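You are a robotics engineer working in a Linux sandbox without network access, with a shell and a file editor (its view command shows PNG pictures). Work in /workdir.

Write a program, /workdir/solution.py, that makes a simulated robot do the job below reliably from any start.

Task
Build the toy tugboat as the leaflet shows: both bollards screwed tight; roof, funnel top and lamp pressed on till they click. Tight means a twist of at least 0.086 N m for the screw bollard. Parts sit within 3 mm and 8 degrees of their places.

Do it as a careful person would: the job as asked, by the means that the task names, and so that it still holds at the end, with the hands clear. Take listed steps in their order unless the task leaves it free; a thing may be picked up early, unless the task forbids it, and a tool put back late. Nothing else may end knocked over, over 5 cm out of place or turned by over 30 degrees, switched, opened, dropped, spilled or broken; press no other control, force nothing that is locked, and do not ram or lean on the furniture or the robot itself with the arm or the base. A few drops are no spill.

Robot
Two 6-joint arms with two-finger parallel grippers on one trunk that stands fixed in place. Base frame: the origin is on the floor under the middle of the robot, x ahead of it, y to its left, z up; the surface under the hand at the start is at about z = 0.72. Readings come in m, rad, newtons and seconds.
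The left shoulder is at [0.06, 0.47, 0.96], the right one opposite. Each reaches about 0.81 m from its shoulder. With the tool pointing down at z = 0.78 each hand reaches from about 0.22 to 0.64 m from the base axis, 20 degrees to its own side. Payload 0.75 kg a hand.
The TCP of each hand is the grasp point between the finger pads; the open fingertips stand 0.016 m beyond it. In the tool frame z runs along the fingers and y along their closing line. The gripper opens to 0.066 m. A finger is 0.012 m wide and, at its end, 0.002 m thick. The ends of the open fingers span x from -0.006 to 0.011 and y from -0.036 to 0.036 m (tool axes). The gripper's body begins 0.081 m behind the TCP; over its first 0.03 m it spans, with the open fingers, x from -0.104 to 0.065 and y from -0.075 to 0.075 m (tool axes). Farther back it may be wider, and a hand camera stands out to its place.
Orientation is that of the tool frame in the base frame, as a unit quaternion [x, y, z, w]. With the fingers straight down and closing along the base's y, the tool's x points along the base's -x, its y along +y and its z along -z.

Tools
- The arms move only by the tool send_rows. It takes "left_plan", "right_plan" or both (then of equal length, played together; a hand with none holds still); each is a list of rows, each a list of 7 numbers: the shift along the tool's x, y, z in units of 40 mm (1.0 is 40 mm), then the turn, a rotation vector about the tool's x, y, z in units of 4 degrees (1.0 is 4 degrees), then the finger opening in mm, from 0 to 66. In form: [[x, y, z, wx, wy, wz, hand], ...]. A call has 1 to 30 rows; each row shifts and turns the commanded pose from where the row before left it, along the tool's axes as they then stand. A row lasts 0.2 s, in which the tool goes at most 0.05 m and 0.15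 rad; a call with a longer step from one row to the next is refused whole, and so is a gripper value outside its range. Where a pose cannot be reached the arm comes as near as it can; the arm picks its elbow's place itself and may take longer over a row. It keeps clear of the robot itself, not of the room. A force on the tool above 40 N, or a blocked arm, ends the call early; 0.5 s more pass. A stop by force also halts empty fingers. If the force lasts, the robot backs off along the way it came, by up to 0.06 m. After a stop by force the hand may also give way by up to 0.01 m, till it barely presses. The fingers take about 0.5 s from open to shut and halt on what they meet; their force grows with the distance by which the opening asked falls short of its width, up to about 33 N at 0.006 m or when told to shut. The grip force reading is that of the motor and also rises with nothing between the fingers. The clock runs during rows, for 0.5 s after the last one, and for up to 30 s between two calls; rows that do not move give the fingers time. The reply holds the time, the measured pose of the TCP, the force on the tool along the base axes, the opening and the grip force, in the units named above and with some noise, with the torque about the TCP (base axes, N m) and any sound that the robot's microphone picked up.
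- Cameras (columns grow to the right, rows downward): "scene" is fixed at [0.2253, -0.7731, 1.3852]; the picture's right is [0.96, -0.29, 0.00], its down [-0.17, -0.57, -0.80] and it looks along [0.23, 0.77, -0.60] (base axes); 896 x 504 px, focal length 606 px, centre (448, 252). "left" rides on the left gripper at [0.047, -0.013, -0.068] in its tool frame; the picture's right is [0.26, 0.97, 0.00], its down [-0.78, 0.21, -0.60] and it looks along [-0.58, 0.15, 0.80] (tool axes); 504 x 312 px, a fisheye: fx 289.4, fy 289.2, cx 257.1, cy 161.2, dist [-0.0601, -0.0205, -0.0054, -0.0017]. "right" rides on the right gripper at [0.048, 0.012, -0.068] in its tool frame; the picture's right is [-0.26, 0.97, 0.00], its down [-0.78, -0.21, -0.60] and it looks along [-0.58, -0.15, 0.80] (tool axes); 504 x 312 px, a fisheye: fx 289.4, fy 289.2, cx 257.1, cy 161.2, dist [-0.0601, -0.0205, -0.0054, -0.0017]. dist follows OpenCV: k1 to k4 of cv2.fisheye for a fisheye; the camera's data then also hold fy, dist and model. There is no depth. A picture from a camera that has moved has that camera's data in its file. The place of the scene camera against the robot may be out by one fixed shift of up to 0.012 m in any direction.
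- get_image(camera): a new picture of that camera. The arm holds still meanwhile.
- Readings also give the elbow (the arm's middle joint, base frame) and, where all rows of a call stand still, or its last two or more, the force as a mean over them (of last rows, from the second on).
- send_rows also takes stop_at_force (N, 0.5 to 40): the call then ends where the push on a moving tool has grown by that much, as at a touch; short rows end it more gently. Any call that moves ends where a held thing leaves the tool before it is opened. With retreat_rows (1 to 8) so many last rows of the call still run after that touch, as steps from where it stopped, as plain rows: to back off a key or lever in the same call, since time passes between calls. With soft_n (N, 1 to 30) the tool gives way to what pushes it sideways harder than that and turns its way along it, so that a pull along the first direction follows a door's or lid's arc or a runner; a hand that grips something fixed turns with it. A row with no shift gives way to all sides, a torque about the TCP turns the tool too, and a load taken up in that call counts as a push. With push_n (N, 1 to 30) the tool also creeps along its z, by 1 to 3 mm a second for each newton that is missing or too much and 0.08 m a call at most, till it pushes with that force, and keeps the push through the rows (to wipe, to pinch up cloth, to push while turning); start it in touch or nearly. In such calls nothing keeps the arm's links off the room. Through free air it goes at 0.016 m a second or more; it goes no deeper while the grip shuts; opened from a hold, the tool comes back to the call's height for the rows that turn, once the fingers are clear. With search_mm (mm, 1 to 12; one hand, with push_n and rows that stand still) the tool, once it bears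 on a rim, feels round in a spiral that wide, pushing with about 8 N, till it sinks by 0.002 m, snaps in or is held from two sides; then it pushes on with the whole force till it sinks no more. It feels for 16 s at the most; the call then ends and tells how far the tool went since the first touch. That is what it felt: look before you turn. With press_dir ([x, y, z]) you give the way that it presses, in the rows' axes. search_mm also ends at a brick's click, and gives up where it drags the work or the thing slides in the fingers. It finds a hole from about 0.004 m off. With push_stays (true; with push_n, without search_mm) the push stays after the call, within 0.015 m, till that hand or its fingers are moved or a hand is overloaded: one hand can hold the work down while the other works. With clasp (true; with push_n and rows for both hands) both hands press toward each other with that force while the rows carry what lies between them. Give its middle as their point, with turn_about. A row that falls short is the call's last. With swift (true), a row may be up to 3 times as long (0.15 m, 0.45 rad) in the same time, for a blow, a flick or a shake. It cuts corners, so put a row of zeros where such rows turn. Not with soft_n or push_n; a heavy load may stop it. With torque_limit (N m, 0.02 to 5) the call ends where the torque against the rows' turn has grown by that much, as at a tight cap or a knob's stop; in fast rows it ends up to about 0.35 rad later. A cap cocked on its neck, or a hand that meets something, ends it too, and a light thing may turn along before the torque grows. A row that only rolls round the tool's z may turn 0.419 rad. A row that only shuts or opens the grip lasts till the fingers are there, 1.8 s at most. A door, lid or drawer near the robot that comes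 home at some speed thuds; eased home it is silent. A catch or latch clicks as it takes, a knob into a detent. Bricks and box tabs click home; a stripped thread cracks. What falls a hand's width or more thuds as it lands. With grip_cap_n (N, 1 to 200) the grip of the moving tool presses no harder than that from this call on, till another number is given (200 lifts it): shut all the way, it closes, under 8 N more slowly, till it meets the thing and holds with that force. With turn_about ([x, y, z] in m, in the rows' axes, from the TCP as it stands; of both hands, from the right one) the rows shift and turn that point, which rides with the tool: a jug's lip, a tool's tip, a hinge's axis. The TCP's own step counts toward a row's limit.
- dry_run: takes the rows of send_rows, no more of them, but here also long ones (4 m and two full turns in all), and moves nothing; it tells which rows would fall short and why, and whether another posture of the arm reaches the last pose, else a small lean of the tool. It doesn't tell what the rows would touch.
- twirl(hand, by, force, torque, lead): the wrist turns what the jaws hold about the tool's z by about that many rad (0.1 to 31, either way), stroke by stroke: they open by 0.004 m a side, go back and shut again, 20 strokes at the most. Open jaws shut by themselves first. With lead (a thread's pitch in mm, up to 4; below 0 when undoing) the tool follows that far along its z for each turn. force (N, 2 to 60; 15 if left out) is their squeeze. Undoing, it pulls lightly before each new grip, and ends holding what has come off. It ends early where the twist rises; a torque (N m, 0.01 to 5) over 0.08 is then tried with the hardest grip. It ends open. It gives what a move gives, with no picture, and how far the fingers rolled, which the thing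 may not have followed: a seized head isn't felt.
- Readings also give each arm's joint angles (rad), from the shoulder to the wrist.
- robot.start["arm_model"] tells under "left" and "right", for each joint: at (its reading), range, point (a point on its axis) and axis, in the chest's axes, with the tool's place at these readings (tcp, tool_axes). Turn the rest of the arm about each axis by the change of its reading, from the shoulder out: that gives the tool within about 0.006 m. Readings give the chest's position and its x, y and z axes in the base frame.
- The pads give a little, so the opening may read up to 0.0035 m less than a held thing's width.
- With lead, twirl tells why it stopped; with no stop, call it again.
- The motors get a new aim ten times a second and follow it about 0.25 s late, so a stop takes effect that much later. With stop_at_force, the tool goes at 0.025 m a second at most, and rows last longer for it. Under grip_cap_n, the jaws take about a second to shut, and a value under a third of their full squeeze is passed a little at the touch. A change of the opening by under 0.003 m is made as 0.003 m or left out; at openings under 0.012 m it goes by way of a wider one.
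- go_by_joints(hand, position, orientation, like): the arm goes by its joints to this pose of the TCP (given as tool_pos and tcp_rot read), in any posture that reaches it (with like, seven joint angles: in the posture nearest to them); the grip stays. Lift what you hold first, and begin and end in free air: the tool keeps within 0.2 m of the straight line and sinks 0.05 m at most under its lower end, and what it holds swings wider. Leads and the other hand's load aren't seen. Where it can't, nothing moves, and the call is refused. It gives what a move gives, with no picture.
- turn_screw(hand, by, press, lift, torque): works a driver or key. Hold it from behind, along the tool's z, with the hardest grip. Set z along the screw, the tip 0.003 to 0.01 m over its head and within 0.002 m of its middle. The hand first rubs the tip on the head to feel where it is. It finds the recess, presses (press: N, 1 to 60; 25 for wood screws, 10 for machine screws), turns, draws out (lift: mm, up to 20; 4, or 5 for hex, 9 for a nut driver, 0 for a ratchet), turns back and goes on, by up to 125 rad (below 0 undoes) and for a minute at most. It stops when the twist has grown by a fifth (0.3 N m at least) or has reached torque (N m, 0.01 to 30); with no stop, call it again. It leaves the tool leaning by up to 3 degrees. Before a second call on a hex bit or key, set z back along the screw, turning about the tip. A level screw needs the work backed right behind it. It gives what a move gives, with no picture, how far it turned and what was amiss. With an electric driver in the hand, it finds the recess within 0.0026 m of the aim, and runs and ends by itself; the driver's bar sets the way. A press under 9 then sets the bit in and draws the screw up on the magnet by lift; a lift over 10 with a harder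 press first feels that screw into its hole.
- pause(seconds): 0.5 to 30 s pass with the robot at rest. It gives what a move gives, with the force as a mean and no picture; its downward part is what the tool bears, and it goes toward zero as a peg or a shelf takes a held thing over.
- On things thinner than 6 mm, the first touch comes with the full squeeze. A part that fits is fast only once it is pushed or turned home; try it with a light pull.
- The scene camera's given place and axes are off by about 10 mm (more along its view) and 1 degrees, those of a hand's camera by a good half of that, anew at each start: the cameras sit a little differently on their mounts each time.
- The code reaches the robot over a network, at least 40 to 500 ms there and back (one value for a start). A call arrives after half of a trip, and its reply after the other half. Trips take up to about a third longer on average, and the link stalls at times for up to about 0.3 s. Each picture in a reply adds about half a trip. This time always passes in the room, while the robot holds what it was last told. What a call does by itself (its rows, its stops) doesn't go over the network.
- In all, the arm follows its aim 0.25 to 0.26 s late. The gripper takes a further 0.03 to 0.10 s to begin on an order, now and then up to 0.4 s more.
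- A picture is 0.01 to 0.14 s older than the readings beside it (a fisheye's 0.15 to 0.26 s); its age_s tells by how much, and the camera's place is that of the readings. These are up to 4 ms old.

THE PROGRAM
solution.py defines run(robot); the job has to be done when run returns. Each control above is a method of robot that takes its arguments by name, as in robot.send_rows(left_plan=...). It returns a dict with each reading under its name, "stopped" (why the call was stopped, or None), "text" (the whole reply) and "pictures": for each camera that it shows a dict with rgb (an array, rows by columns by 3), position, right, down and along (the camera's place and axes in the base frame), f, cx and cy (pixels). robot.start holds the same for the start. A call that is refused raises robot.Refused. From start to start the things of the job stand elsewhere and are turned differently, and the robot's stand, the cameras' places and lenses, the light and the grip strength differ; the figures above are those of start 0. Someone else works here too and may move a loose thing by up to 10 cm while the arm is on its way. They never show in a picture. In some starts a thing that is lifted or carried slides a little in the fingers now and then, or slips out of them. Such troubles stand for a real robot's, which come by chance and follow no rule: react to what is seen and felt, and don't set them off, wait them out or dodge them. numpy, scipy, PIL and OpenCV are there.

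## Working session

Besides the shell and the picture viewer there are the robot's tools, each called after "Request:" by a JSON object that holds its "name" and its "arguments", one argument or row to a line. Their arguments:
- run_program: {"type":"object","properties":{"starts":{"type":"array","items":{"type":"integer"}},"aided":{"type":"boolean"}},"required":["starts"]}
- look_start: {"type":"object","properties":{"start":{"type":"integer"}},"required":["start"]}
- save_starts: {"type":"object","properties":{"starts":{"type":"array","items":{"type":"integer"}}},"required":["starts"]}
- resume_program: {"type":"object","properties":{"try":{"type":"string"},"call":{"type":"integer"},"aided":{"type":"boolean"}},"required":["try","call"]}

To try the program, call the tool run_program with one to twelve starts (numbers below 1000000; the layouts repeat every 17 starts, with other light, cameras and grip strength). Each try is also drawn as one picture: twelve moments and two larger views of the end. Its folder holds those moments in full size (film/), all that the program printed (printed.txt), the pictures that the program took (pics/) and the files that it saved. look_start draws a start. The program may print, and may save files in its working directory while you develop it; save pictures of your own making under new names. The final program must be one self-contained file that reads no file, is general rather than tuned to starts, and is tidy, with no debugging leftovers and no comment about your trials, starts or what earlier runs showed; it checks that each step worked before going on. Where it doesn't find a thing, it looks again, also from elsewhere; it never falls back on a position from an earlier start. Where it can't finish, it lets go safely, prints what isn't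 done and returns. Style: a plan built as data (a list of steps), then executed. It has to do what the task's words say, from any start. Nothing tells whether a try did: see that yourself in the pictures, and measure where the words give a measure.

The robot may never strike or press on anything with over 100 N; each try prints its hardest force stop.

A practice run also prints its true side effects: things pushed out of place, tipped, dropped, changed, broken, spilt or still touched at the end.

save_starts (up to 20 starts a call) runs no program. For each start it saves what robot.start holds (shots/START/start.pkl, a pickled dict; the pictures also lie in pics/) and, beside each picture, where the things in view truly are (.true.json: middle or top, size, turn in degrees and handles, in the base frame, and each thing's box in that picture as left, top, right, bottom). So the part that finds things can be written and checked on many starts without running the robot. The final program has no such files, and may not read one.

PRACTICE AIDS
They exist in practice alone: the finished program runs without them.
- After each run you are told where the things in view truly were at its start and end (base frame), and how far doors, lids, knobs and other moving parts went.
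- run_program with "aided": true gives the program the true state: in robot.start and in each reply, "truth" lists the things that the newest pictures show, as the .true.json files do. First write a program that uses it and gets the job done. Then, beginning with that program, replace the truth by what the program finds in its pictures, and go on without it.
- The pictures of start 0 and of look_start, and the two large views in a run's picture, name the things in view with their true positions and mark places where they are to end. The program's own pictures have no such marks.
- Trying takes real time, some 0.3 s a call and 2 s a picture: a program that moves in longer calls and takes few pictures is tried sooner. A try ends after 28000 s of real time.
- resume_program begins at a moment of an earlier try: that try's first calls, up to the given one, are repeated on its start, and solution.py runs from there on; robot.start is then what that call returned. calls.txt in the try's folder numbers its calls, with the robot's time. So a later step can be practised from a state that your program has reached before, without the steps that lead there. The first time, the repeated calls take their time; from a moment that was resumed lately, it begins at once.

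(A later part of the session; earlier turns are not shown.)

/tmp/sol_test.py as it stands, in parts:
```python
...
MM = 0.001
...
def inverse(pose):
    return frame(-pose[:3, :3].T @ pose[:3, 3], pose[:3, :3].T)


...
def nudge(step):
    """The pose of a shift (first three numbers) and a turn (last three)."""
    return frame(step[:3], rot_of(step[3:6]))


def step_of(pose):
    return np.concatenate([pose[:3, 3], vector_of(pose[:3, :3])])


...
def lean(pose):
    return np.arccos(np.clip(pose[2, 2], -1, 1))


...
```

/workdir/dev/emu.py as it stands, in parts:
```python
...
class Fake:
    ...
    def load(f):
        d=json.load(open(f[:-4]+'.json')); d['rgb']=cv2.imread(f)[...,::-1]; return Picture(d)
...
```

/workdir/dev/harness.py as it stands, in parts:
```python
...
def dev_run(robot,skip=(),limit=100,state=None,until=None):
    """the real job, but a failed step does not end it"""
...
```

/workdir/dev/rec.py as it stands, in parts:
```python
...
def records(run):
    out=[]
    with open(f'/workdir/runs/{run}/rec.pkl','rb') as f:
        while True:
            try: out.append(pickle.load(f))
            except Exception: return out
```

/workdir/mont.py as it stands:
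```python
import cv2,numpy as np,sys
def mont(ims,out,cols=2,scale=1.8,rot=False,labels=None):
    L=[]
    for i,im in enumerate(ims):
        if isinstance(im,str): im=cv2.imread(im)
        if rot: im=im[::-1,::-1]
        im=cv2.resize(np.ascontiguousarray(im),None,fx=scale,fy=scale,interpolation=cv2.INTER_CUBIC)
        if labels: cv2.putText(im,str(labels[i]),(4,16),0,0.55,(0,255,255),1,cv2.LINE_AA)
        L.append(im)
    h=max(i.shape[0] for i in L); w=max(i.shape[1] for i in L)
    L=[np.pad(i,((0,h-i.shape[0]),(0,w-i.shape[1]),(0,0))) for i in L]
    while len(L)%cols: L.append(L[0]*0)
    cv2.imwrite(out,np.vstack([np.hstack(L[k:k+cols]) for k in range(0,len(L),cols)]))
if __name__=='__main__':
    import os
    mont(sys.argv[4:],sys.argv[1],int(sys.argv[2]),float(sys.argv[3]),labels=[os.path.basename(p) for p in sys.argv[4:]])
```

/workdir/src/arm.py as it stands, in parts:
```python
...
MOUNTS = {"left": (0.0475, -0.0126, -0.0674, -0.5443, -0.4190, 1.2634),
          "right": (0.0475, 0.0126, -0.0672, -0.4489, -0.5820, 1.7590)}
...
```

```bash
cd /workdir; cat dev/t63.py dev/t64.py; cat dev/emu.py; cat runs/035_start107/printed.txt | head -60
```

```text
import cv2,numpy as np,glob,sys
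def blur_of(rgb):
    g=rgb.astype(np.float32).mean(2)
    def grad(s):
        b=cv2.GaussianBlur(g,(0,0),s); return np.hypot(cv2.Sobel(b,-1,1,0,ksize=1),cv2.Sobel(b,-1,0,1,ksize=1))
    a,b=grad(0.6),grad(2.0)
    ridge=(b>12)&(b>=cv2.dilate(b,np.ones((3,3)))*0.93); ridge[:, :60]=ridge[:,-60:]=False
    r=np.median(cv2.dilate(a,np.ones((3,3)))[ridge]/b[ridge])
    s2=(4-0.36*r*r)/(r*r-1)
    lap=g-cv2.GaussianBlur(g,(0,0),1.0); flat=(b<2)&(g>60)
    return np.sqrt(max(s2,0)),lap[flat].std(),np.median(g)
if __name__=='__main__':
    out=[]
    for d in sorted(glob.glob('/workdir/runs/03[1-5]*')+glob.glob('/workdir/shots/*')):
        for side in('right','left'):
            f=glob.glob(f'{d}/pics/000_{side}.png')
            if f: out.append((*blur_of(cv2.imread(f[0])),d.split('/')[-1],side))
    out.sort(reverse=True); print(len(out))
    for o in out[:16]+out[len(out)//2:len(out)//2+2]+out[-3:]: print('%.2f %.2f %.0f %s %s'%o)
    print(np.percentile([o[1] for o in out],(0,10,50,90,100)))
import sys; mode=float(sys.argv.pop(1))
from emu import *
import vis
real=Picture.__init__
def init(self,data):
    real(self,data); rgb=data['rgb'].astype(np.float32)
    self.soft=np.maximum(self.soft+mode*(self.soft-cv2.GaussianBlur(self.soft,(0,0),1.2)),0)
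Picture.__init__=init
exec(open('/workdir/dev/t62.py').read())
"""feed the pictures of a try without logs to the program; the arms are ideal between pictures"""
from harness import *
import json,glob
class Fake:
    n=0; Refused=RuntimeError
def emulate(run,out='/tmp/emu'):
    files=[f for f in sorted(glob.glob(f'/workdir/runs/{run}/pics/*.png'),key=lambda f:int(os.path.basename(f).split('_')[0])) if not os.path.basename(f).startswith('000_')]
    os.makedirs(out,exist_ok=True); os.chdir(out); H.robot=Fake(); H.log=open('log.txt','w'); width=[0.02]
    def load(f):
        d=json.load(open(f[:-4]+'.json')); d['rgb']=cv2.imread(f)[...,::-1]; return Picture(d)
    def read(self,reply):
        self.joints=self.angles=joints_for(inverse(self.shoulder)@load(f'/workdir/runs/{run}/pics/000_{self.side}.png').given@inverse(self.nominal_mount)); self.opening=0.066; self.force=np.zeros(3); self.twist=0
    def send(self,aims,**o):
        self.aim=np.array(aims[-1]); self.joints=self.aim+self.lag(self.joints,self.way); self.opening=self.grip or width[0]-0.5*MM
    def photograph(self):
        if not files or self.side not in files[0]: raise TimeUp()
        f=files.pop(0); H.robot.n=int(os.path.basename(f).split('_')[0]); p=load(f)
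        self.joints=self.angles=joints_for(inverse(self.shoulder)@p.given@inverse(self.nominal_mount)); self.aim=self.joints-self.lag(self.joints,self.way); return p
    real=Hand.close_on
    def close_on(self,move): width[0]=move.width; return real(self,move)
    Arm.read,Arm.send,Arm.photograph,Arm.get_in_step,Hand.close_on=read,send,photograph,lambda s:None,close_on
    r=Fake(); r.start={}; H.job=job=Job(r); job.files=files; return job
if __name__=='__main__':
    job=emulate(sys.argv[1]); last=int(sys.argv[2]); job.files[:]=[f for f in job.files if int(os.path.basename(f).split('_')[0])<=last]
    try: job.build()
    except TimeUp: pass
aft ballast weight: the ballast weight did not go in
aft ballast weight: something is in the way of the ballast weight
aft ballast weight: something is in the way of the ballast weight
aft ballast weight: something is in the way of the ballast weight
aft ballast weight: something is in the way of the ballast weight
aft ballast weight: something is in the way of the ballast weight
aft ballast weight: something is in the way of the ballast weight
Giving up: aft ballast weight keeps going wrong.
winding up: something is in the way of the ballast weight
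winding up: something is in the way of the ballast weight
winding up: something is in the way of the ballast weight
winding up: something is in the way of the ballast weight
winding up: something is in the way of the ballast weight
winding up: something is in the way of the ballast weight
winding up: something is in the way of the ballast weight
Giving up: winding up keeps going wrong.
Not done: aft ballast weight, fore ballast weight, deck, aft bollard, fore bollard, port barrel, starboard barrel, port life ring, starboard life ring, cabin, lower red funnel ring, white funnel ring, upper red funnel ring, funnel top, wheelhouse, roof, mast, pennant, lamp, paddle wheel.
```

```bash
cd /workdir; cp -r src src_bak_035; cat > solution.py <<'E'
import sys; sys.path[:0]=['/workdir/dev']
from harness import *
def run(robot): dev_run(robot, until='fore ballast weight', limit=25)
E
cat dev/rec.py; head -c 1500 runs/035_start107/calls.txt
```

```text
import pickle,numpy as np,os,time
class TimeUp(BaseException): pass
class Rec:
    """records calls; rgb is left to the run's pics folder"""
    def __init__(s,robot):
        s.robot=robot; s.start=robot.start; s.Refused=robot.Refused; s.n=0; s.limit=1e18; s.f=open('rec.pkl','wb'); s._put('start',{},robot.start)
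    def _put(s,name,kw,r):
        r=dict(r)
        if 'pictures' in r: r['pictures']={c:{k:v for k,v in p.items() if k!='rgb'} for c,p in r['pictures'].items()}
        pickle.dump((s.n,name,kw,r),s.f); s.f.flush()
    def note(s,*a): pickle.dump((s.n,'note',a,{}),s.f); s.f.flush()
    def __getattr__(s,name):
        def f(**kw):
            if time.time()>s.limit or os.path.exists('/workdir/STOP'): raise TimeUp()
            s.n+=1; r=getattr(s.robot,name)(**kw); s._put(name,kw,r); return r
        return f
def records(run):
    out=[]
    with open(f'/workdir/runs/{run}/rec.pkl','rb') as f:
        while True:
            try: out.append(pickle.load(f))
            except Exception: return out
1 0.9 s go_by_joints
2 4.8 s send_rows
3 5.6 s go_by_joints
4 8.8 s send_rows
5 8.9 s get_image
6 9.7 s go_by_joints
7 11.5 s send_rows
8 12.4 s send_rows
9 12.5 s get_image
10 13.6 s send_rows
11 13.8 s get_image
12 14.6 s go_by_joints
13 16.4 s send_rows
14 17.6 s send_rows
15 17.6 s get_image
16 21.7 s go_by_joints
17 24.9 s send_rows
18 25.0 s get_image
19 26.1 s go_by_joints
20 29.6 s send_rows
21 29.7 s get_image
22 30.9 s go_by_joints
23 33.0 s send_rows
24 33.1 s get_image
25 34.2 s go_by_joints
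26 38.6 s send_rows
27 38.6 s get_image
28 39.8 s go_by_joints
29 43.0 s send_rows
30 43.1 s get_image
31 43.9 s go_by_joints
32 47.5 s send_rows
33 47.6 s get_image
34 48.5 s go_by_joints
35 51.0 s send_rows
36 51.3 s get_image
37 52.1 s go_by_joints
38 54.7 s send_rows
39 54.8 s get_image
40 55.7 s go_by_joints
41 58.1 s send_rows
42 58.9 s go_by_joints
43 62.9 s send_rows
44 63.0 s get_image
45 63.8 s go_by_joints
46 65.6 s send_rows
47 66.5 s send_rows
48 66.6 s get_image
49 67.6 s send_rows
50 67.7 s get_image
51 68.6 s go_by_joints
52 70.2 s send_rows
53 71.4 s send_rows
54 71.5 s get_image
55 73.4 s go_by_joints
56 75.8 s send_rows
57 75.8 s get_image
58 77.0 s go_by_joints
59 80.9 s send_rows
60 81.0 s get_image
61 82.1 s go_by_joints
62 84.7 s send_rows
63 84.7 s get_image
64 85.8 s go_by_joints
65 90.4 s send_rows
66 90.5 s get_image
67 91.7 s go_by_joints
68 94.2 s send_rows
69 94.3 s get_image
70 95.3 s go_by_joints
71 98.3 s send_rows
72 98.3 s get_image
73 99.2 s
```

Request:
{"name": "run_program", "arguments": {
  "starts": [107],
  "aided": true
}}

```text
start 107: the program ran to its end; ended at 466 s after 261 calls; force stops 0; side effects: tg ballast is still touched; picture: runs/037_start107/film.png
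truly, at the start (base frame, m): ballast weight middle [0.552, -0.019, 0.738], turned 179.0 degrees; ballast weight middle [0.388, 0.139, 0.738], turned 5.0 degrees; toy tug deck middle [0.305, -0.115, 0.737], turned -89.0 degrees; toy tug cabin middle [0.538, -0.407, 0.771], turned 121.0 degrees; wheelhouse middle [0.435, -0.32, 0.746], turned -88.0 degrees; red funnel ring middle [0.548, -0.299, 0.735], turned -75.0 degrees; white funnel ring middle [0.355, -0.429, 0.735], turned -89.0 degrees; red funnel ring middle [0.391, -0.373, 0.735], turned -99.0 degrees; toy mast middle [0.275, -0.342, 0.761], turned -83.0 degrees; pennant middle [0.338, -0.339, 0.737], turned 134.0 degrees; life ring middle [0.405, 0.199, 0.733], turned -137.0 degrees; toy barrel middle [0.344, 0.109, 0.742], turned 0.0 degrees; life ring middle [0.28, 0.127, 0.733], turned -83.0 degrees; toy barrel middle [0.27, 0.068, 0.742], turned -95.0 degrees; paddle wheel middle [0.525, 0.165, 0.751], turned -89.0 degrees; screw bollard middle [0.501, 0.22, 0.738], turned 5.0 degrees
truly, at the end (base frame, m): ballast weight middle [0.533, 0.042, 0.738], turned 176.0 degrees; ballast weight middle [0.431, 0.134, 0.738], turned 0.0 degrees; toy tug deck middle [0.305, -0.115, 0.737], turned -89.0 degrees; toy tug cabin middle [0.538, -0.407, 0.771], turned 121.0 degrees; wheelhouse middle [0.435, -0.32, 0.746], turned -88.0 degrees; red funnel ring middle [0.548, -0.299, 0.735], turned -75.0 degrees; white funnel ring middle [0.355, -0.429, 0.735], turned -89.0 degrees; red funnel ring middle [0.391, -0.373, 0.735], turned -99.0 degrees; toy mast middle [0.275, -0.342, 0.761], turned -83.0 degrees; pennant middle [0.338, -0.339, 0.737], turned 134.0 degrees; life ring middle [0.405, 0.199, 0.733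], turned -137.0 degrees; toy barrel middle [0.344, 0.109, 0.742], turned 0.0 degrees; life ring middle [0.28, 0.127, 0.733], turned -83.0 degrees; toy barrel middle [0.27, 0.068, 0.742], turned -95.0 degrees; paddle wheel middle [0.525, 0.165, 0.751], turned -89.0 degrees; screw bollard middle [0.501, 0.22, 0.738], turned 5.0 degrees
aft ballast weight: the ballast weight did not go in
aft ballast weight: something is in the way of the ballast weight
aft ballast weight: something is in the way of the ballast weight
aft ballast weight: something is in the way of the ballast weight
aft ballast weight: something is in the way of the ballast weight
aft ballast weight: something is in the way of the ballast weight
aft ballast weight: something is in the way of the ballast weight
FAILED aft ballast weight Setback('aft ballast weight keeps going wrong')
TIME UP
undone ['aft ballast weight', 'fore ballast weight'] astray []
```

```bash
cd /workdir; ls runs | tail -3; head -130 runs/037_start107/log.txt | cut -c1-220
```

```text
035_start108
035_start109
037_start107
  78   found roof 1.33 [414.6 -446.4 739.1] 0.00
  78   found red funnel ring 1.33 [549.9 -300.2 734.9] 0.00
  78   found red funnel ring 1.31 [393.4 -374.4 734.9] 0.00
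  78   found bollard 1.30 [514.8 106.9 738.0] 0.00
  78   found pennant 1.30 [340.1 -340.5 736.8] 0.00
  78   found ballast weight 1.25 [389.1 136.5 737.6] 0.00
  78   found white funnel ring 1.23 [357.5 -430.2 734.9] 0.00
  78   found cabin 1.22 [539.8 -407.7 771.4] 0.00
  78   found ballast weight 1.22 [553.1 -20.7 737.6] 0.00
  78   found wheelhouse 1.21 [437.2 -321.4 745.7] 0.00
  78   found funnel top 1.18 [277.5 -292.1 736.3] 0.00
  78   found lamp 1.16 [327.4 -390.5 735.3] 90.00
  78   found barrel 1.16 [345.1 106.7 741.7] 0.00
  78   found barrel 1.14 [271.3 65.7 741.7] 0.00
  78   found mast 1.13 [277.5 -343.8 761.3] 0.00
  78   found bollard 1.10 [501.5 217.5 738.0] 0.00
  78   found paddle wheel 1.07 [525.9 163.0 751.1] 0.00
  78   found life ring 0.98 [406.1 196.6 733.7] 0.00
  78   found life ring 0.98 [280.6 124.5 733.7] 0.00
  78 time survey 107 real 123 cpu 22
  78 == saved survey
  78 ballast weight push right 43.93 [-1.3 -32.9 15.9] [-6.9 39.4 0.0] toll 2.48 at [3.3 -18.5 8.3]
  83   look 0.74 trim [-0.8 -0.1 -0.5 -0.1 -0.2 -0.2] part 0.87/161 [0.1 0.0 -0.0 0.0 0.0 0.4] None/boat/[-0.3 0.7 0.3] o0083
  85     steer 0.00 0.00 [-0.6 1.0 12.7] 1.12 owed 0.00 F [-1.2 -0.9 1.1]
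  86     steer 10.00 0.00 [0.5 -0.7 1.8] 0.85 owed 0.00 F [-0.6 -1.3 0.6]
  87     steer 1.82 0.00 [0.6 1.1 2.1] 1.30 owed 1.82 F [2.2 1.0 0.2]
  88     steer 1.50 0.00 [0.4 -0.5 0.1] 0.63 owed 0.00 F [-0.2 0.0 1.0]
  89     steer 0.08 0.00 [-0.2 -1.9 1.1] 1.88 owed 0.08 F [-1.9 -2.2 1.1]
  90     steer 1.06 0.00 [5.1 -6.2 0.9] 8.04 owed 0.98 F [-1.8 -1.8 2.1]
  91     steer 0.90 0.00 [2.0 -5.2 1.1] 5.54 owed 1.88 F [-2.7 -4.2 4.2]
  92     steer 1.05 0.00 [3.7 -4.6 0.9] 5.89 owed 2.73 F [-2.7 -4.0 4.0]
  93     steer 0.85 0.00 [6.1 -7.6 0.5] 9.68 owed 3.24 F [0.3 -4.0 4.9]
  94     steer 0.51 0.00 [-7.0 -0.9 -3.7] 7.07 owed 0.00 F [-5.8 -6.8 4.1]
  95     steer -3.70 0.00 [-5.1 1.8 -2.0] 5.42 owed 0.00 F [-3.8 -3.3 0.9]
  95   pushed -2.01 5.42 [-3.8 -3.3 0.9]
 109   seek [546.0 19.0 743.0] [ballast weight] o0109 o0109 o0109
 109   found ballast weight 1.27 [551.2 15.6 737.6] 0.00
 109 ballast weight push left 31.72 [10.4 -33.9 6.6] [-13.7 37.6 0.0] toll 3.37 at [7.3 -20.0 9.6]
 112   look 0.62 trim [3.0 -0.3 1.4 -0.1 0.5 0.4] part 0.87/194 [0.4 4.5 -0.0 0.0 0.0 0.1] None/boat/[-1.9 1.8 0.3] o0112
 114     steer 10.00 0.00 [0.4 -0.4 5.5] 0.56 owed 0.00 F [-1.6 1.9 1.8]
 115     steer 5.48 0.00 [1.7 -1.4 0.8] 2.22 owed 0.78 F [1.5 -0.9 0.7]
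 116     steer 1.50 0.00 [-0.3 -0.2 -0.8] 0.37 owed 0.00 F [-2.7 2.8 1.0]
 117     steer -0.76 0.00 [0.3 -1.1 -1.2] 1.13 owed 0.00 F [-3.1 2.9 0.2]
 118     steer -1.23 0.00 [1.0 -1.5 -0.9] 1.84 owed 0.00 F [-1.2 0.5 -0.8]
 119     steer -0.88 0.00 [0.1 -2.0 -2.0] 1.98 owed 0.00 F [-0.1 -0.5 0.5]
 120     steer -2.04 0.00 [1.8 -2.2 2.8] 2.86 owed 0.00 F [-2.9 3.6 0.5]
 121     steer 2.80 0.00 [4.1 -4.8 1.4] 6.36 owed 1.37 F [3.0 -3.2 1.5]
 122     steer 1.37 0.00 [2.2 -2.2 -0.1] 3.07 owed 0.00 F [-1.2 2.3 2.4]
 123     steer -0.14 0.00 [1.0 -0.6 -0.6] 1.18 owed 0.00 F [2.9 -2.7 2.0]
 123   pushed -0.59 1.18 [2.9 -2.7 2.0]
 135   seek [538.6 57.6 743.0] [ballast weight] o0135 o0135 o0135
 135   found ballast weight 1.14 [533.7 40.8 737.6] 0.00
 135 time clearing the way 259 real 337 cpu 67
 135 == saved clearing the way
 135 STEP aft ballast weight
 135 ballast weight left tilt -40.00 toll 3.86 
 138   look 0.81 trim [2.2 0.8 1.1 0.1 0.3 0.2] part 1.28/159 [0.2 0.0 -0.0 0.0 -0.0 -0.3] None/boat/[-2.0 1.4 0.3] o0138
 140     steer 10.00 0.00 [0.0 0.4 4.1] 0.48 owed 0.00 F [-1.6 1.2 1.4]
 141     steer 3.09 0.00 [0.6 -0.8 0.3] 1.21 owed 0.00 F [-1.4 0.8 1.3]
 142   gripped 27.30 27.70 0.77 0.33
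 143     in hand 3 0.47 [-0.1 -0.2 -0.0 -0.0 -0.0 0.0]
 143   look 0.89 trim [2.7 0.8 0.9 0.1 0.3 0.2] host None/boat/[-2.0 1.4 0.3] o0143
 144   low route 13 [41.5 57.4 83.8 104.6 105.6 71.9 63.6]
 147     in hand 1 0.43 [-0.0 0.0 0.0 0.0 -0.0 -0.1]
 147     in hand 7 0.92 [0.0 0.4 -5.2 0.1 2.6 -0.0]
 147     slid? 0.49 3.94
 147   look 0.79 trim [2.9 -2.2 0.1 0.3 0.3 -0.0] host [-0.0 -0.0 0.0 -0.0 -0.0 -0.0]/boat/[-2.3 1.2 0.3] o0147
 149     in hand 1 0.97 [-0.0 0.0 -0.1 -0.1 -0.1 0.1]
 149   look 0.76 trim [3.2 -2.4 -0.1 0.3 0.3 -0.0] host [0.0 0.0 0.0 0.0 -0.0 -0.0]/boat/[-2.3 1.2 0.2] o0149
 150     steer 0.00 0.00 [-0.5 1.2 11.8] 1.32 owed 0.00 F [-4.0 4.7 -0.1]
 151     steer 5.00 0.00 [1.6 -2.1 11.0] 2.68 owed 4.15 F [-3.9 4.8 1.9]
 152     steer 1.00 3.00 [-0.7 -3.5 10.8] 3.61 owed 4.93 F [0.1 0.3 1.7]
 153     steer 1.00 4.00 [-1.3 -2.6 10.2] 3.02 owed 5.36 F [1.6 -2.2 4.8]
 154     in hand 1 0.97 [-0.1 0.0 -0.0 -0.0 0.0 0.0]
 154   look 0.77 trim [3.6 -2.6 -0.3 0.3 0.3 -0.1] host [0.0 0.0 0.0 0.0 -0.0 -0.0]/boat/[-2.1 1.2 0.2] o0154
 155     steer 1.00 5.00 [-0.3 0.4 9.6] 0.48 owed 6.36 F [-3.5 3.0 4.3]
 156     steer 1.00 6.00 [1.0 -0.7 9.3] 1.30 owed 7.12 F [1.3 -1.5 5.7]
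 157     steer 0.00 7.00 [0.5 -0.6 9.6] 0.79 owed 7.12 F [-1.1 1.2 3.6]
 158     in hand 1 0.97 [-0.2 -0.0 -0.3 -0.0 0.1 -0.0]
 158   look 0.72 trim [3.8 -2.6 0.1 0.3 0.3 -0.1] host [-0.0 -0.0 0.0 0.0 -0.0 -0.0]/boat/[-2.6 0.6 0.2] o0158
 159     steer 0.00 7.00 [0.4 -1.6 9.5] 1.69 owed 7.12 F [-0.5 -0.5 4.0]
 159   put False 9.48 1.69
 162     in hand 1 0.96 [0.0 0.0 -0.0 0.0 0.0 -0.0]
 162   look 0.76 trim [3.6 -2.8 0.3 0.3 0.2 -0.0] host [0.0 -0.0 0.0 0.0 -0.0 0.0]/boat/[-2.2 -0.4 0.2] o0162
 163     steer 5.00 0.00 [2.0 -0.9 9.7] 2.22 owed 5.00 F [3.9 -5.4 -0.9]
 164     steer 1.00 3.00 [1.0 1.1 10.6] 1.52 owed 6.00 F [-1.1 1.3 -1.8]
 165     steer 1.00 4.00 [1.6 -0.3 11.2] 1.77 owed 7.00 F [0.1 0.5 -1.1]
 166     in hand 1 0.96 [-0.0 -0.0 -0.1 0.0 0.1 -0.1]
 166   look 0.77 trim [3.6 -2.5 0.4 0.2 0.2 0.0] host [0.0 0.0 0.0 0.0 -0.0 -0.0]/boat/[-2.3 -0.2 0.1] o0166
 167     steer 0.00 5.00 [0.3 0.1 12.9] 0.47 owed 7.00 F [-3.5 2.7 -0.6]
 168     steer 0.00 6.00 [1.9 0.3 12.5] 2.09 owed 6.67 F [0.4 0.1 -0.8]
 169     steer 1.00 7.00 [0.8 -0.9 13.8] 1.26 owed 7.67 F [-1.2 0.3 -1.1]
 170     in hand 1 0.95 [-0.0 -0.0 -0.0 0.0 0.1 0.1]
 170   look 0.76 trim [4.3 -2.4 0.4 0.3 0.3 -0.1] host [0.0 0.0 0.0 0.0 -0.0 -0.0]/boat/[-2.2 1.0 -0.3] o0170
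 171     steer 0.00 7.00 [-1.6 -0.8 13.0] 1.75 owed 7.67 F [-0.1 0.5 -0.1]
 171   put False 12.98 1.75
 174     in hand 1 0.96 [0.0 0.0 0.0 0.0 0.0 0.0]
 174   look 0.75 trim [3.9 -2.4 0.5 0.3 0.2 -0.0] host [0.0 0.0 0.0 0.0 -0.0 -0.0]/boat/[-2.0 1.1 -0.3] o0174
 175     steer 0.00 0.00 [-0.0 0.9 10.3] 0.96 owed 0.00 F [-1.7 2.8 0.2]
 176     steer 2.85 0.00 [1.4 -0.0 9.4] 1.42 owed 2.03 F [-1.1 2.2 2.7]
 177     steer 1.50 0.00 [1.7 -0.5 8.9] 1.87 owed 3.04 F [0.2 1.0 7.1]
 178     steer 1.50 0.00 [1.2 0.3 9.4] 1.31 owed 4.54 F [-2.9 2.9 2.0]
 179     steer 1.50 0.00 [1.7 -0.3 9.3] 1.75 owed 5.89 F [-1.5 1.5 1.3]
 180     steer 0.00 0.00 [1.5 -0.2 9.4] 1.56 owed 5.89 F [-1.2 0.4 3.0]
 181     steer 1.00 3.00 [1.6 -0.7 9.2] 1.79 owed 6.67 F [-2.6 1.8 3.7]
 182     steer 1.00 4.00 [0.4 -0.6 9.4] 0.79 owed 7.67 F [-2.7 2.6 3.6]
 183     in hand 1 0.96 [-0.0 -0.0 -0.1 0.0 0.1 -0.1]
 183   look 0.74 trim [4.0 -2.5 0.2 0.2 0.3 -0.0] host [0.0 0.0 0.0 0.0 -0.0 0.0]/boat/[-1.1 1.3 -0.3] o0183
 184     steer 0.00 5.00 [0.5 -0.8 9.6] 1.06 owed 7.67 F [0.5 -1.1 4.3]
 185     steer 0.00 6.00 [-0.6 0.0 10.5] 0.64 owed 7.67 F [-2.7 2.9 4.7]
 186     steer 0.00 7.00 [0.1 -1.1 9.7] 1.27 owed 6.88 F [-0.1 -0.2 4.7]
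 187     in hand 1 0.96 [-0.0 0.0 0.0 -0.1 0.1 -0.1]
 187   look 0.74 trim [3.9 -2.7 0.2 0.3 0.2 0.1] host [0.0 -0.0 -0.0 -0.0 -0.0 -0.0]/boat/[-1.2 0.5 -0.4] o0187
 188     steer 1.00 7.00 [1.2 -1.1 9.7] 1.70 owed 7.88 F [2.2 -3.4 4.0]
 188   put False 9.65 1.70
 191     in hand 1 0.96 [0.0 0.0 -0.0 -0.0 0.1 -0.1]
 191   look 0.75 trim [3.9 -2.6 0.4 0.3 0.2 0.0] host [0.0 0.0 0.0 0.0 -0.0 -0.0]/boat/[-0.9 0.8 -0.6] o0191
 192     steer 0.00 0.00 [-1.4 -0.2 9.8] 1.40 owed 0.00 F [5.4 -5.9 -2.1]
 193     steer 0.00 0.00 [-1.5 -0.0 9.8] 1.52 owed 0.00 F [0.4 -1.7 -0.9]
 194     steer 0.00 0.00 [-1.3 -0.2 10.0] 1.30 owed 0.00 F [1.3 0.0 -1.4]
 195     steer 2.57 0.00 [0.5 -1.2 10.6] 1.38 owed 2.57 F [-0.9 1.0 0.3]
 196     steer 1.50 0.00 [1.4 -1.5 10.5] 2.21 owed 3.99 F [1.5 -0.5 -0.1]
 197     steer 1.50 0.00 [-0.3 0.1 10.4] 0.32 owed 5.41 F [2.7 -1.6 -1.3]
 198     steer 1.00 3.00 [-1.1 -1.6 9.7] 2.05 owed 5.73 F [4.5 -4.5 -0.5]
 199     steer 1.00 4.00 [-2.8 -1.3 11.0] 3.21 owed 6.73 F [-1.7 1.8 -0.9]
 200     in hand 1 0.96 [0.0 -0.0 -0.0 -0.0 0.0 0.1]
 200   look 0.72 trim [4.1 -2.6 0.4 0.3 0.2 0.0] host [-0.0 -0.0 -0.0 -0.0 -0.0 -0.0]/boat/[-1.6 -0.2 -0.9] o0200
 201     steer 1.00 5.00 [0.1 -1.2 11.9] 1.25 owed 7.73 F [-1.6 1.0 -1.4]
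 202     steer 0.00 6.00 [0.4 -0.2 11.2] 0.71 owed 7.04 F [0.2 -1.3 -0.6]
 203     steer 0.00 7.00 [0.8 0.2 10.5] 0.97 owed 6.37 F [-0.1 -1.8 -1.0]
```

```bash
cd /workdir; python3 mont.py v/a.png 2 1.0 runs/037_start107/o0138.jpg runs/037_start107/o0143.jpg runs/037_start107/o0147.jpg runs/037_start107/o0154.jpg; python3 -c "
import cv2; print(cv2.imread('v/a.png').shape)"; sed -n 130,175p runs/037_start107/log.txt | cut -c1-200
```

```text
(1248, 2016, 3)
 203     steer 0.00 7.00 [0.8 0.2 10.5] 0.97 owed 6.37 F [-0.1 -1.8 -1.0]
 204     in hand 1 0.97 [-0.1 -0.1 -0.2 0.1 0.2 0.1]
 204   look 0.72 trim [4.2 -2.7 0.4 0.3 0.2 0.0] host [0.0 0.0 0.0 0.0 -0.0 -0.0]/boat/[-1.5 0.0 -1.1] o0204
 205     steer 1.00 7.00 [0.7 -1.1 13.1] 1.59 owed 7.37 F [-0.7 1.9 -0.2]
 205   put False 13.07 1.59
 205 !! setback aft ballast weight the ballast weight did not go in
 207   low route 11 [68518.1 100059.4 93364.7 4479.9 2758.1 2088.5]
 210     in hand 1 0.94 [0.0 0.0 0.1 0.1 0.1 -0.1]
 210   look 0.90 trim [2.9 -0.2 0.7 0.2 0.3 0.2] host None/boat/[-1.6 -0.4 -0.8] o0210
 212     in hand 1 0.96 [-0.1 -0.0 -0.2 0.0 0.2 -0.1]
 212   look 0.89 trim [3.1 -0.1 0.8 0.2 0.3 0.2] host None/boat/[-1.6 -0.4 -0.8] o0212
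 213     steer 4.96 0.00 [1.9 -0.5 5.9] 1.93 owed 4.96 F [-2.5 0.8 4.7]
 213 !! setback aft ballast weight something is in the way of the ballast weight
 215   low route 3 [42.9 36.6]
 218     in hand 1 0.93 [0.1 0.0 0.1 0.1 0.0 -0.0]
 218   look 0.89 trim [2.9 -0.2 0.7 0.2 0.3 0.1] host None/boat/[-1.6 -0.4 -0.8] o0218
 220     in hand 1 0.96 [-0.0 -0.0 -0.1 0.1 0.1 -0.1]
 220   look 0.94 trim [3.2 -0.1 0.6 0.1 0.3 0.1] host None/boat/[-1.6 -0.4 -0.8] o0220
 221     steer 5.00 0.00 [2.3 -0.5 6.2] 2.39 owed 5.00 F [-2.6 2.6 3.6]
 221 !! setback aft ballast weight something is in the way of the ballast weight
 223   low route 4 [38.5 36.7]
 226     in hand 1 0.93 [0.0 0.0 0.1 0.1 0.0 0.1]
 226   look 0.82 trim [3.1 0.3 1.1 0.1 0.3 0.2] host None/boat/[-1.6 -0.4 -0.8] o0226
 228     in hand 1 0.95 [-0.0 -0.0 -0.1 0.1 0.1 -0.1]
 228   look 0.79 trim [3.7 0.3 0.7 0.1 0.3 0.2] host None/boat/[-1.6 -0.4 -0.8] o0228
 229     steer 5.00 0.00 [3.4 -1.4 6.7] 3.65 owed 5.00 F [-1.7 1.2 1.1]
 229 !! setback aft ballast weight something is in the way of the ballast weight
 231   low route 3 [42.7 36.3]
 234     in hand 1 0.93 [0.0 0.0 0.0 0.0 0.0 0.2]
 234   look 0.81 trim [3.3 0.1 1.1 0.1 0.3 0.2] host None/boat/[-1.6 -0.4 -0.8] o0234
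 236     in hand 1 0.94 [-0.0 -0.0 -0.1 0.0 0.1 0.0]
 236   look 0.78 trim [3.5 0.3 1.1 0.1 0.3 0.2] host None/boat/[-1.6 -0.4 -0.8] o0236
 237     steer 5.00 0.00 [0.5 -1.8 6.3] 1.86 owed 5.00 F [-2.9 1.6 3.5]
 237 !! setback aft ballast weight something is in the way of the ballast weight
 239   low route 3 [42.5 36.7]
 242     in hand 1 0.93 [-0.0 0.0 -0.0 0.0 0.1 -0.2]
 242   look 0.78 trim [3.3 0.2 0.9 0.1 0.3 0.2] host None/boat/[-1.6 -0.4 -0.8] o0242
 244     in hand 1 0.96 [0.0 -0.0 -0.1 -0.0 0.1 0.0]
 244   look 0.82 trim [3.4 0.3 1.0 0.1 0.3 0.2] host None/boat/[-1.6 -0.4 -0.8] o0244
 245     steer 4.48 0.00 [1.8 -1.2 6.2] 2.18 owed 4.48 F [-2.2 1.5 2.4]
 245 !! setback aft ballast weight something is in the way of the ballast weight
 247   low route 3 [42.9 36.6]
 250     in hand 1 0.92 [-0.0 0.0 0.1 0.0 0.1 -0.2]
 250   look 0.80 trim [3.0 0.3 1.0 0.1 0.3 0.2] host None/boat/[-1.6 -0.4 -0.8] o0250
 252     in hand 1 0.92 [-0.0 -0.1 -0.2 0.0 0.2 -0.0]
 252   look 0.79 trim [3.6 0.3 1.0 0.1 0.3 0.2] host None/boat/[-1.6 -0.4 -0.8] o0252
```

View /workdir/v/a.png

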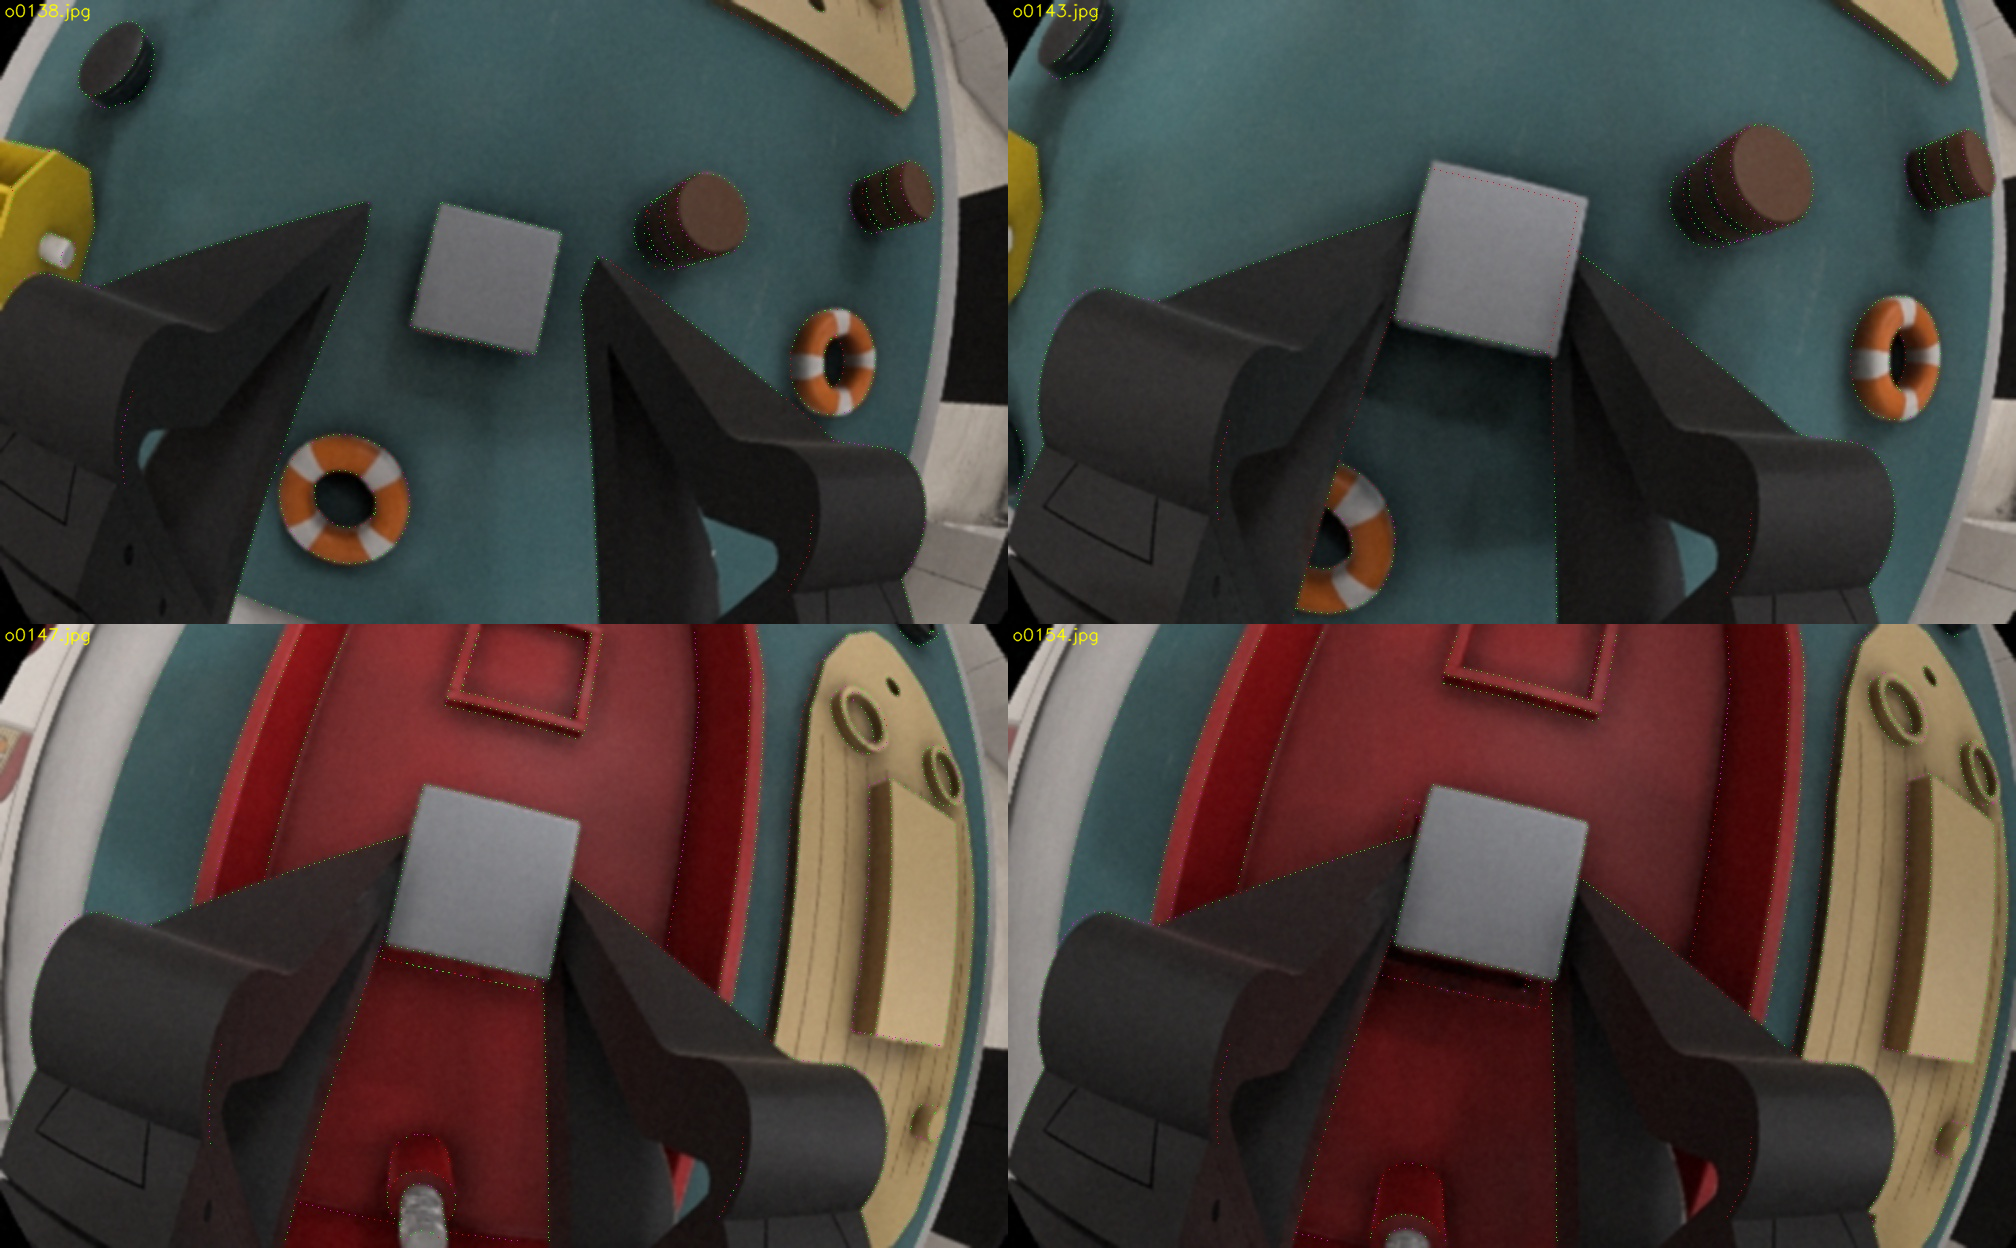

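```bash
cd /workdir/dev; cat > t65.py <<'E'
from harness import *
from rec import records
R=records('037_start107')
for n,name,kw,r in R:
    if n in (0,138,141,142,143,144,147,149,154,159,212,213,220,221) and 'truth' in r:
        print(n,name,[ (np.array(t['middle']).round(4).tolist(),t.get('size'),t.get('turn'),{k:v for k,v in t.items() if k not in('middle','size','turn','name','box','handles')}) for t in r['truth'] if 'ballast' in t['name']])
    elif n in (138,141,142,143,144,147,149,154,159,212,213,220,221): print(n,name,r.get('left_tool_pos'),r.get('left_opening'))
for n in (138,143,147,154,212,220):
    d=pickle.load(open(f'/workdir/runs/037_start107/o{n:04d}.pkl','rb'))
    print(n,d['camera'][:3,3]/MM,[ (p[:3,3]/MM,np.degrees(lean(p))) for k,p in d['parts'] if 'ballast' in k], step_of(inverse(nudge(np.array(MOUNTS['left'])))@d['mount'])/U)
E
python3 t65.py | cut -c1-420; grep -n "WEIGHT" ../src/parts.py
```

```text
184:WEIGHT = Kind("ballast weight", Shape().box((-13.85, 13.85), (-13.85, 13.85), (0, 19.3), "steel"), 4,
213:KIT = [CABIN_BOX, WHEEL, WHEELHOUSE, ROOF_PLATE, WEIGHT, WEIGHT, FUNNEL_TOP, RED_RING, RED_RING, WHITE_RING, LIFE_RING,Traceback (most recent call last):
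  File "/workdir/dev/t65.py", line 6, in <module>
    print(n,name,[ (np.array(t['middle']).round(4).tolist(),t.get('size'),t.get('turn'),{k:v for k,v in t.items() if k not in('middle','size','turn','name','box','handles')}) for t in r['truth'] if 'ballast' in t['name']])
                             ~^^^^^^^^^^
KeyError: 'middle'
```

```bash
cd /workdir/dev; cat > t65.py <<'E'
from harness import *
from rec import records
R=records('037_start107')
for n,name,kw,r in R:
    if n in (0,138,141,142,143,144,147,149,154,159,212,213,220,221):
        print(n,name,r.get('left_tool_pos'),r.get('left_opening'),[t for t in r.get('truth',[]) if 'ballast' in str(t)])
for n in (138,143,147,154,212,220):
    d=pickle.load(open(f'/workdir/runs/037_start107/o{n:04d}.pkl','rb'))
    print(n,d['camera'][:3,3]/MM,[ (p[:3,3]/MM,np.degrees(lean(p))) for k,p in d['parts'] if 'ballast' in k], step_of(inverse(nudge(np.array(MOUNTS['left'])))@d['mount'])/U)
E
python3 t65.py | cut -c1-620
```

```text
0 start [0.3511, 0.0324, 1.0119] 0.066 [{'name': 'ballast weight', 'centre': [0.552, -0.019, 0.738], 'size': [0.028, 0.028, 0.02], 'yaw': 179.0, 'tilt': 0, 'foot_top_z': [0.728, 0.748]}, {'name': 'ballast weight', 'centre': [0.388, 0.139, 0.738], 'size': [0.028, 0.028, 0.02], 'yaw': 5.0, 'tilt': 0, 'foot_top_z': [0.728, 0.748]}]
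138 get_image None None [{'name': 'ballast weight', 'centre': [0.533, 0.042, 0.738], 'size': [0.028, 0.028, 0.02], 'yaw': 176.0, 'tilt': 0, 'foot_top_z': [0.728, 0.748]}, {'name': 'ballast weight', 'centre': [0.388, 0.139, 0.738], 'size': [0.028, 0.028, 0.02], 'yaw': 5.0, 'tilt': 0, 'foot_top_z': [0.728, 0.748]}]
141 send_rows [0.3802, 0.1466, 0.7401] 0.0438 [{'name': 'ballast weight', 'centre': [0.533, 0.042, 0.738], 'size': [0.028, 0.028, 0.02], 'yaw': 176.0, 'tilt': 0, 'foot_top_z': [0.728, 0.748]}, {'name': 'ballast weight', 'centre': [0.388, 0.139, 0.738], 'size': [0.028, 0.028, 0.02], 'yaw': 5.0, 'tilt': 0, 'foot_top_z': [0.728, 0.748]}]
142 send_rows [0.3799, 0.1468, 0.7401] 0.0273 [{'name': 'ballast weight', 'centre': [0.533, 0.042, 0.738], 'size': [0.028, 0.028, 0.02], 'yaw': 176.0, 'tilt': 0, 'foot_top_z': [0.728, 0.748]}, {'name': 'ballast weight', 'centre': [0.387, 0.139, 0.738], 'size': [0.028, 0.028, 0.02], 'yaw': 4.0, 'tilt': 0, 'foot_top_z': [0.728, 0.748]}]
143 get_image None None [{'name': 'ballast weight', 'centre': [0.533, 0.042, 0.738], 'size': [0.028, 0.028, 0.02], 'yaw': 176.0, 'tilt': 0, 'foot_top_z': [0.728, 0.748]}, {'name': 'ballast weight', 'centre': [0.387, 0.139, 0.738], 'size': [0.028, 0.028, 0.02], 'yaw': 4.0, 'tilt': 0, 'foot_top_z': [0.728, 0.748]}]
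144 send_rows [0.3806, 0.1476, 0.7606] 0.0273 [{'name': 'ballast weight', 'centre': [0.533, 0.042, 0.738], 'size': [0.028, 0.028, 0.02], 'yaw': 176.0, 'tilt': 0, 'foot_top_z': [0.728, 0.748]}, {'name': 'ballast weight', 'centre': [0.388, 0.14, 0.758], 'size': [0.028, 0.028, 0.02], 'yaw': 4.0, 'tilt': 1, 'foot_top_z': [0.748, 0.768]}]
147 get_image None None [{'name': 'ballast weight', 'centre': [0.533, 0.042, 0.738], 'size': [0.028, 0.028, 0.02], 'yaw': 176.0, 'tilt': 0, 'foot_top_z': [0.728, 0.748]}, {'name': 'ballast weight', 'centre': [0.462, -0.079, 0.778], 'size': [0.028, 0.028, 0.02], 'yaw': 0.0, 'tilt': 1, 'foot_top_z': [0.767, 0.788]}]
149 get_image None None [{'name': 'ballast weight', 'centre': [0.533, 0.042, 0.738], 'size': [0.028, 0.028, 0.02], 'yaw': 176.0, 'tilt': 0, 'foot_top_z': [0.728, 0.748]}, {'name': 'ballast weight', 'centre': [0.46, -0.082, 0.766], 'size': [0.028, 0.028, 0.02], 'yaw': 0.0, 'tilt': 2, 'foot_top_z': [0.755, 0.776]}]
154 get_image None None [{'name': 'ballast weight', 'centre': [0.533, 0.042, 0.738], 'size': [0.028, 0.028, 0.02], 'yaw': 176.0, 'tilt': 0, 'foot_top_z': [0.728, 0.748]}, {'name': 'ballast weight', 'centre': [0.459, -0.084, 0.761], 'size': [0.028, 0.028, 0.02], 'yaw': 0.0, 'tilt': 2, 'foot_top_z': [0.751, 0.772]}]
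159 send_rows [0.4559, -0.0755, 0.7627] 0.0273 [{'name': 'ballast weight', 'centre': [0.533, 0.042, 0.738], 'size': [0.028, 0.028, 0.02], 'yaw': 176.0, 'tilt': 0, 'foot_top_z': [0.728, 0.748]}, {'name': 'ballast weight', 'centre': [0.46, -0.082, 0.76], 'size': [0.028, 0.028, 0.02], 'yaw': 0.0, 'tilt': 2, 'foot_top_z': [0.749, 0.77]}]
212 get_image None None [{'name': 'ballast weight', 'centre': [0.533, 0.042, 0.738], 'size': [0.028, 0.028, 0.02], 'yaw': 176.0, 'tilt': 0, 'foot_top_z': [0.728, 0.748]}, {'name': 'ballast weight', 'centre': [0.428, 0.102, 0.741], 'size': [0.028, 0.028, 0.02], 'yaw': 0.0, 'tilt': 1, 'foot_top_z': [0.73, 0.751]}]
213 send_rows [0.425, 0.1071, 0.7399] 0.0273 [{'name': 'ballast weight', 'centre': [0.533, 0.042, 0.738], 'size': [0.028, 0.028, 0.02], 'yaw': 176.0, 'tilt': 0, 'foot_top_z': [0.728, 0.748]}, {'name': 'ballast weight', 'centre': [0.43, 0.1, 0.738], 'size': [0.028, 0.028, 0.02], 'yaw': 0.0, 'tilt': 0, 'foot_top_z': [0.728, 0.748]}]
220 get_image None None [{'name': 'ballast weight', 'centre': [0.533, 0.042, 0.738], 'size': [0.028, 0.028, 0.02], 'yaw': 176.0, 'tilt': 0, 'foot_top_z': [0.728, 0.748]}, {'name': 'ballast weight', 'centre': [0.428, 0.1, 0.741], 'size': [0.028, 0.028, 0.02], 'yaw': 0.0, 'tilt': 1, 'foot_top_z': [0.73, 0.751]}]
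221 send_rows [0.4256, 0.107, 0.7401] 0.0273 [{'name': 'ballast weight', 'centre': [0.533, 0.042, 0.738], 'size': [0.028, 0.028, 0.02], 'yaw': 176.0, 'tilt': 0, 'foot_top_z': [0.728, 0.748]}, {'name': 'ballast weight', 'centre': [0.431, 0.1, 0.738], 'size': [0.028, 0.028, 0.02], 'yaw': 0.0, 'tilt': 0, 'foot_top_z': [0.728, 0.748]}]
138 [398.44 155.94 870.07] [(array([389.22, 137.14, 728.  ]), 0.0), (array([533.73,  40.76, 728.  ]), 0.0)] [  7.44   0.32 -14.35  -0.01   0.14  -0.26]
143 [393.97 154.21 840.41] [(array([388.78, 136.93, 721.41]), 0.5525970872333452), (array([533.73,  40.76, 728.  ]), 0.0)] [  7.44   0.32 -14.35  -0.01   0.14  -0.26]
147 [470.83 -63.84 879.81] [(array([463.01, -80.85, 766.  ]), 1.9607930161127736), (array([533.73,  40.76, 728.  ]), 0.0)] [  7.44   0.32 -14.35  -0.01   0.14  -0.26]
154 [467.08 -72.79 864.52] [(array([460.08, -84.7 , 750.13]), 0.6873908132288812), (array([533.73,  40.76, 728.  ]), 0.0)] [  7.44   0.32 -14.35  -0.01   0.14  -0.26]
212 [437.67 109.97 843.59] [(array([429.06, 100.35, 729.96]), 0.6209488990802119), (array([533.73,  40.76, 728.  ]), 0.0)] [  7.44   0.32 -14.35  -0.01   0.14  -0.26]
220 [437.68 108.29 843.72] [(array([428.71,  98.17, 730.14]), 0.26972676668479856), (array([533.73,  40.76, 728.  ]), 0.0)] [  7.44   0.32 -14.35  -0.01   0.14  -0.26]
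```

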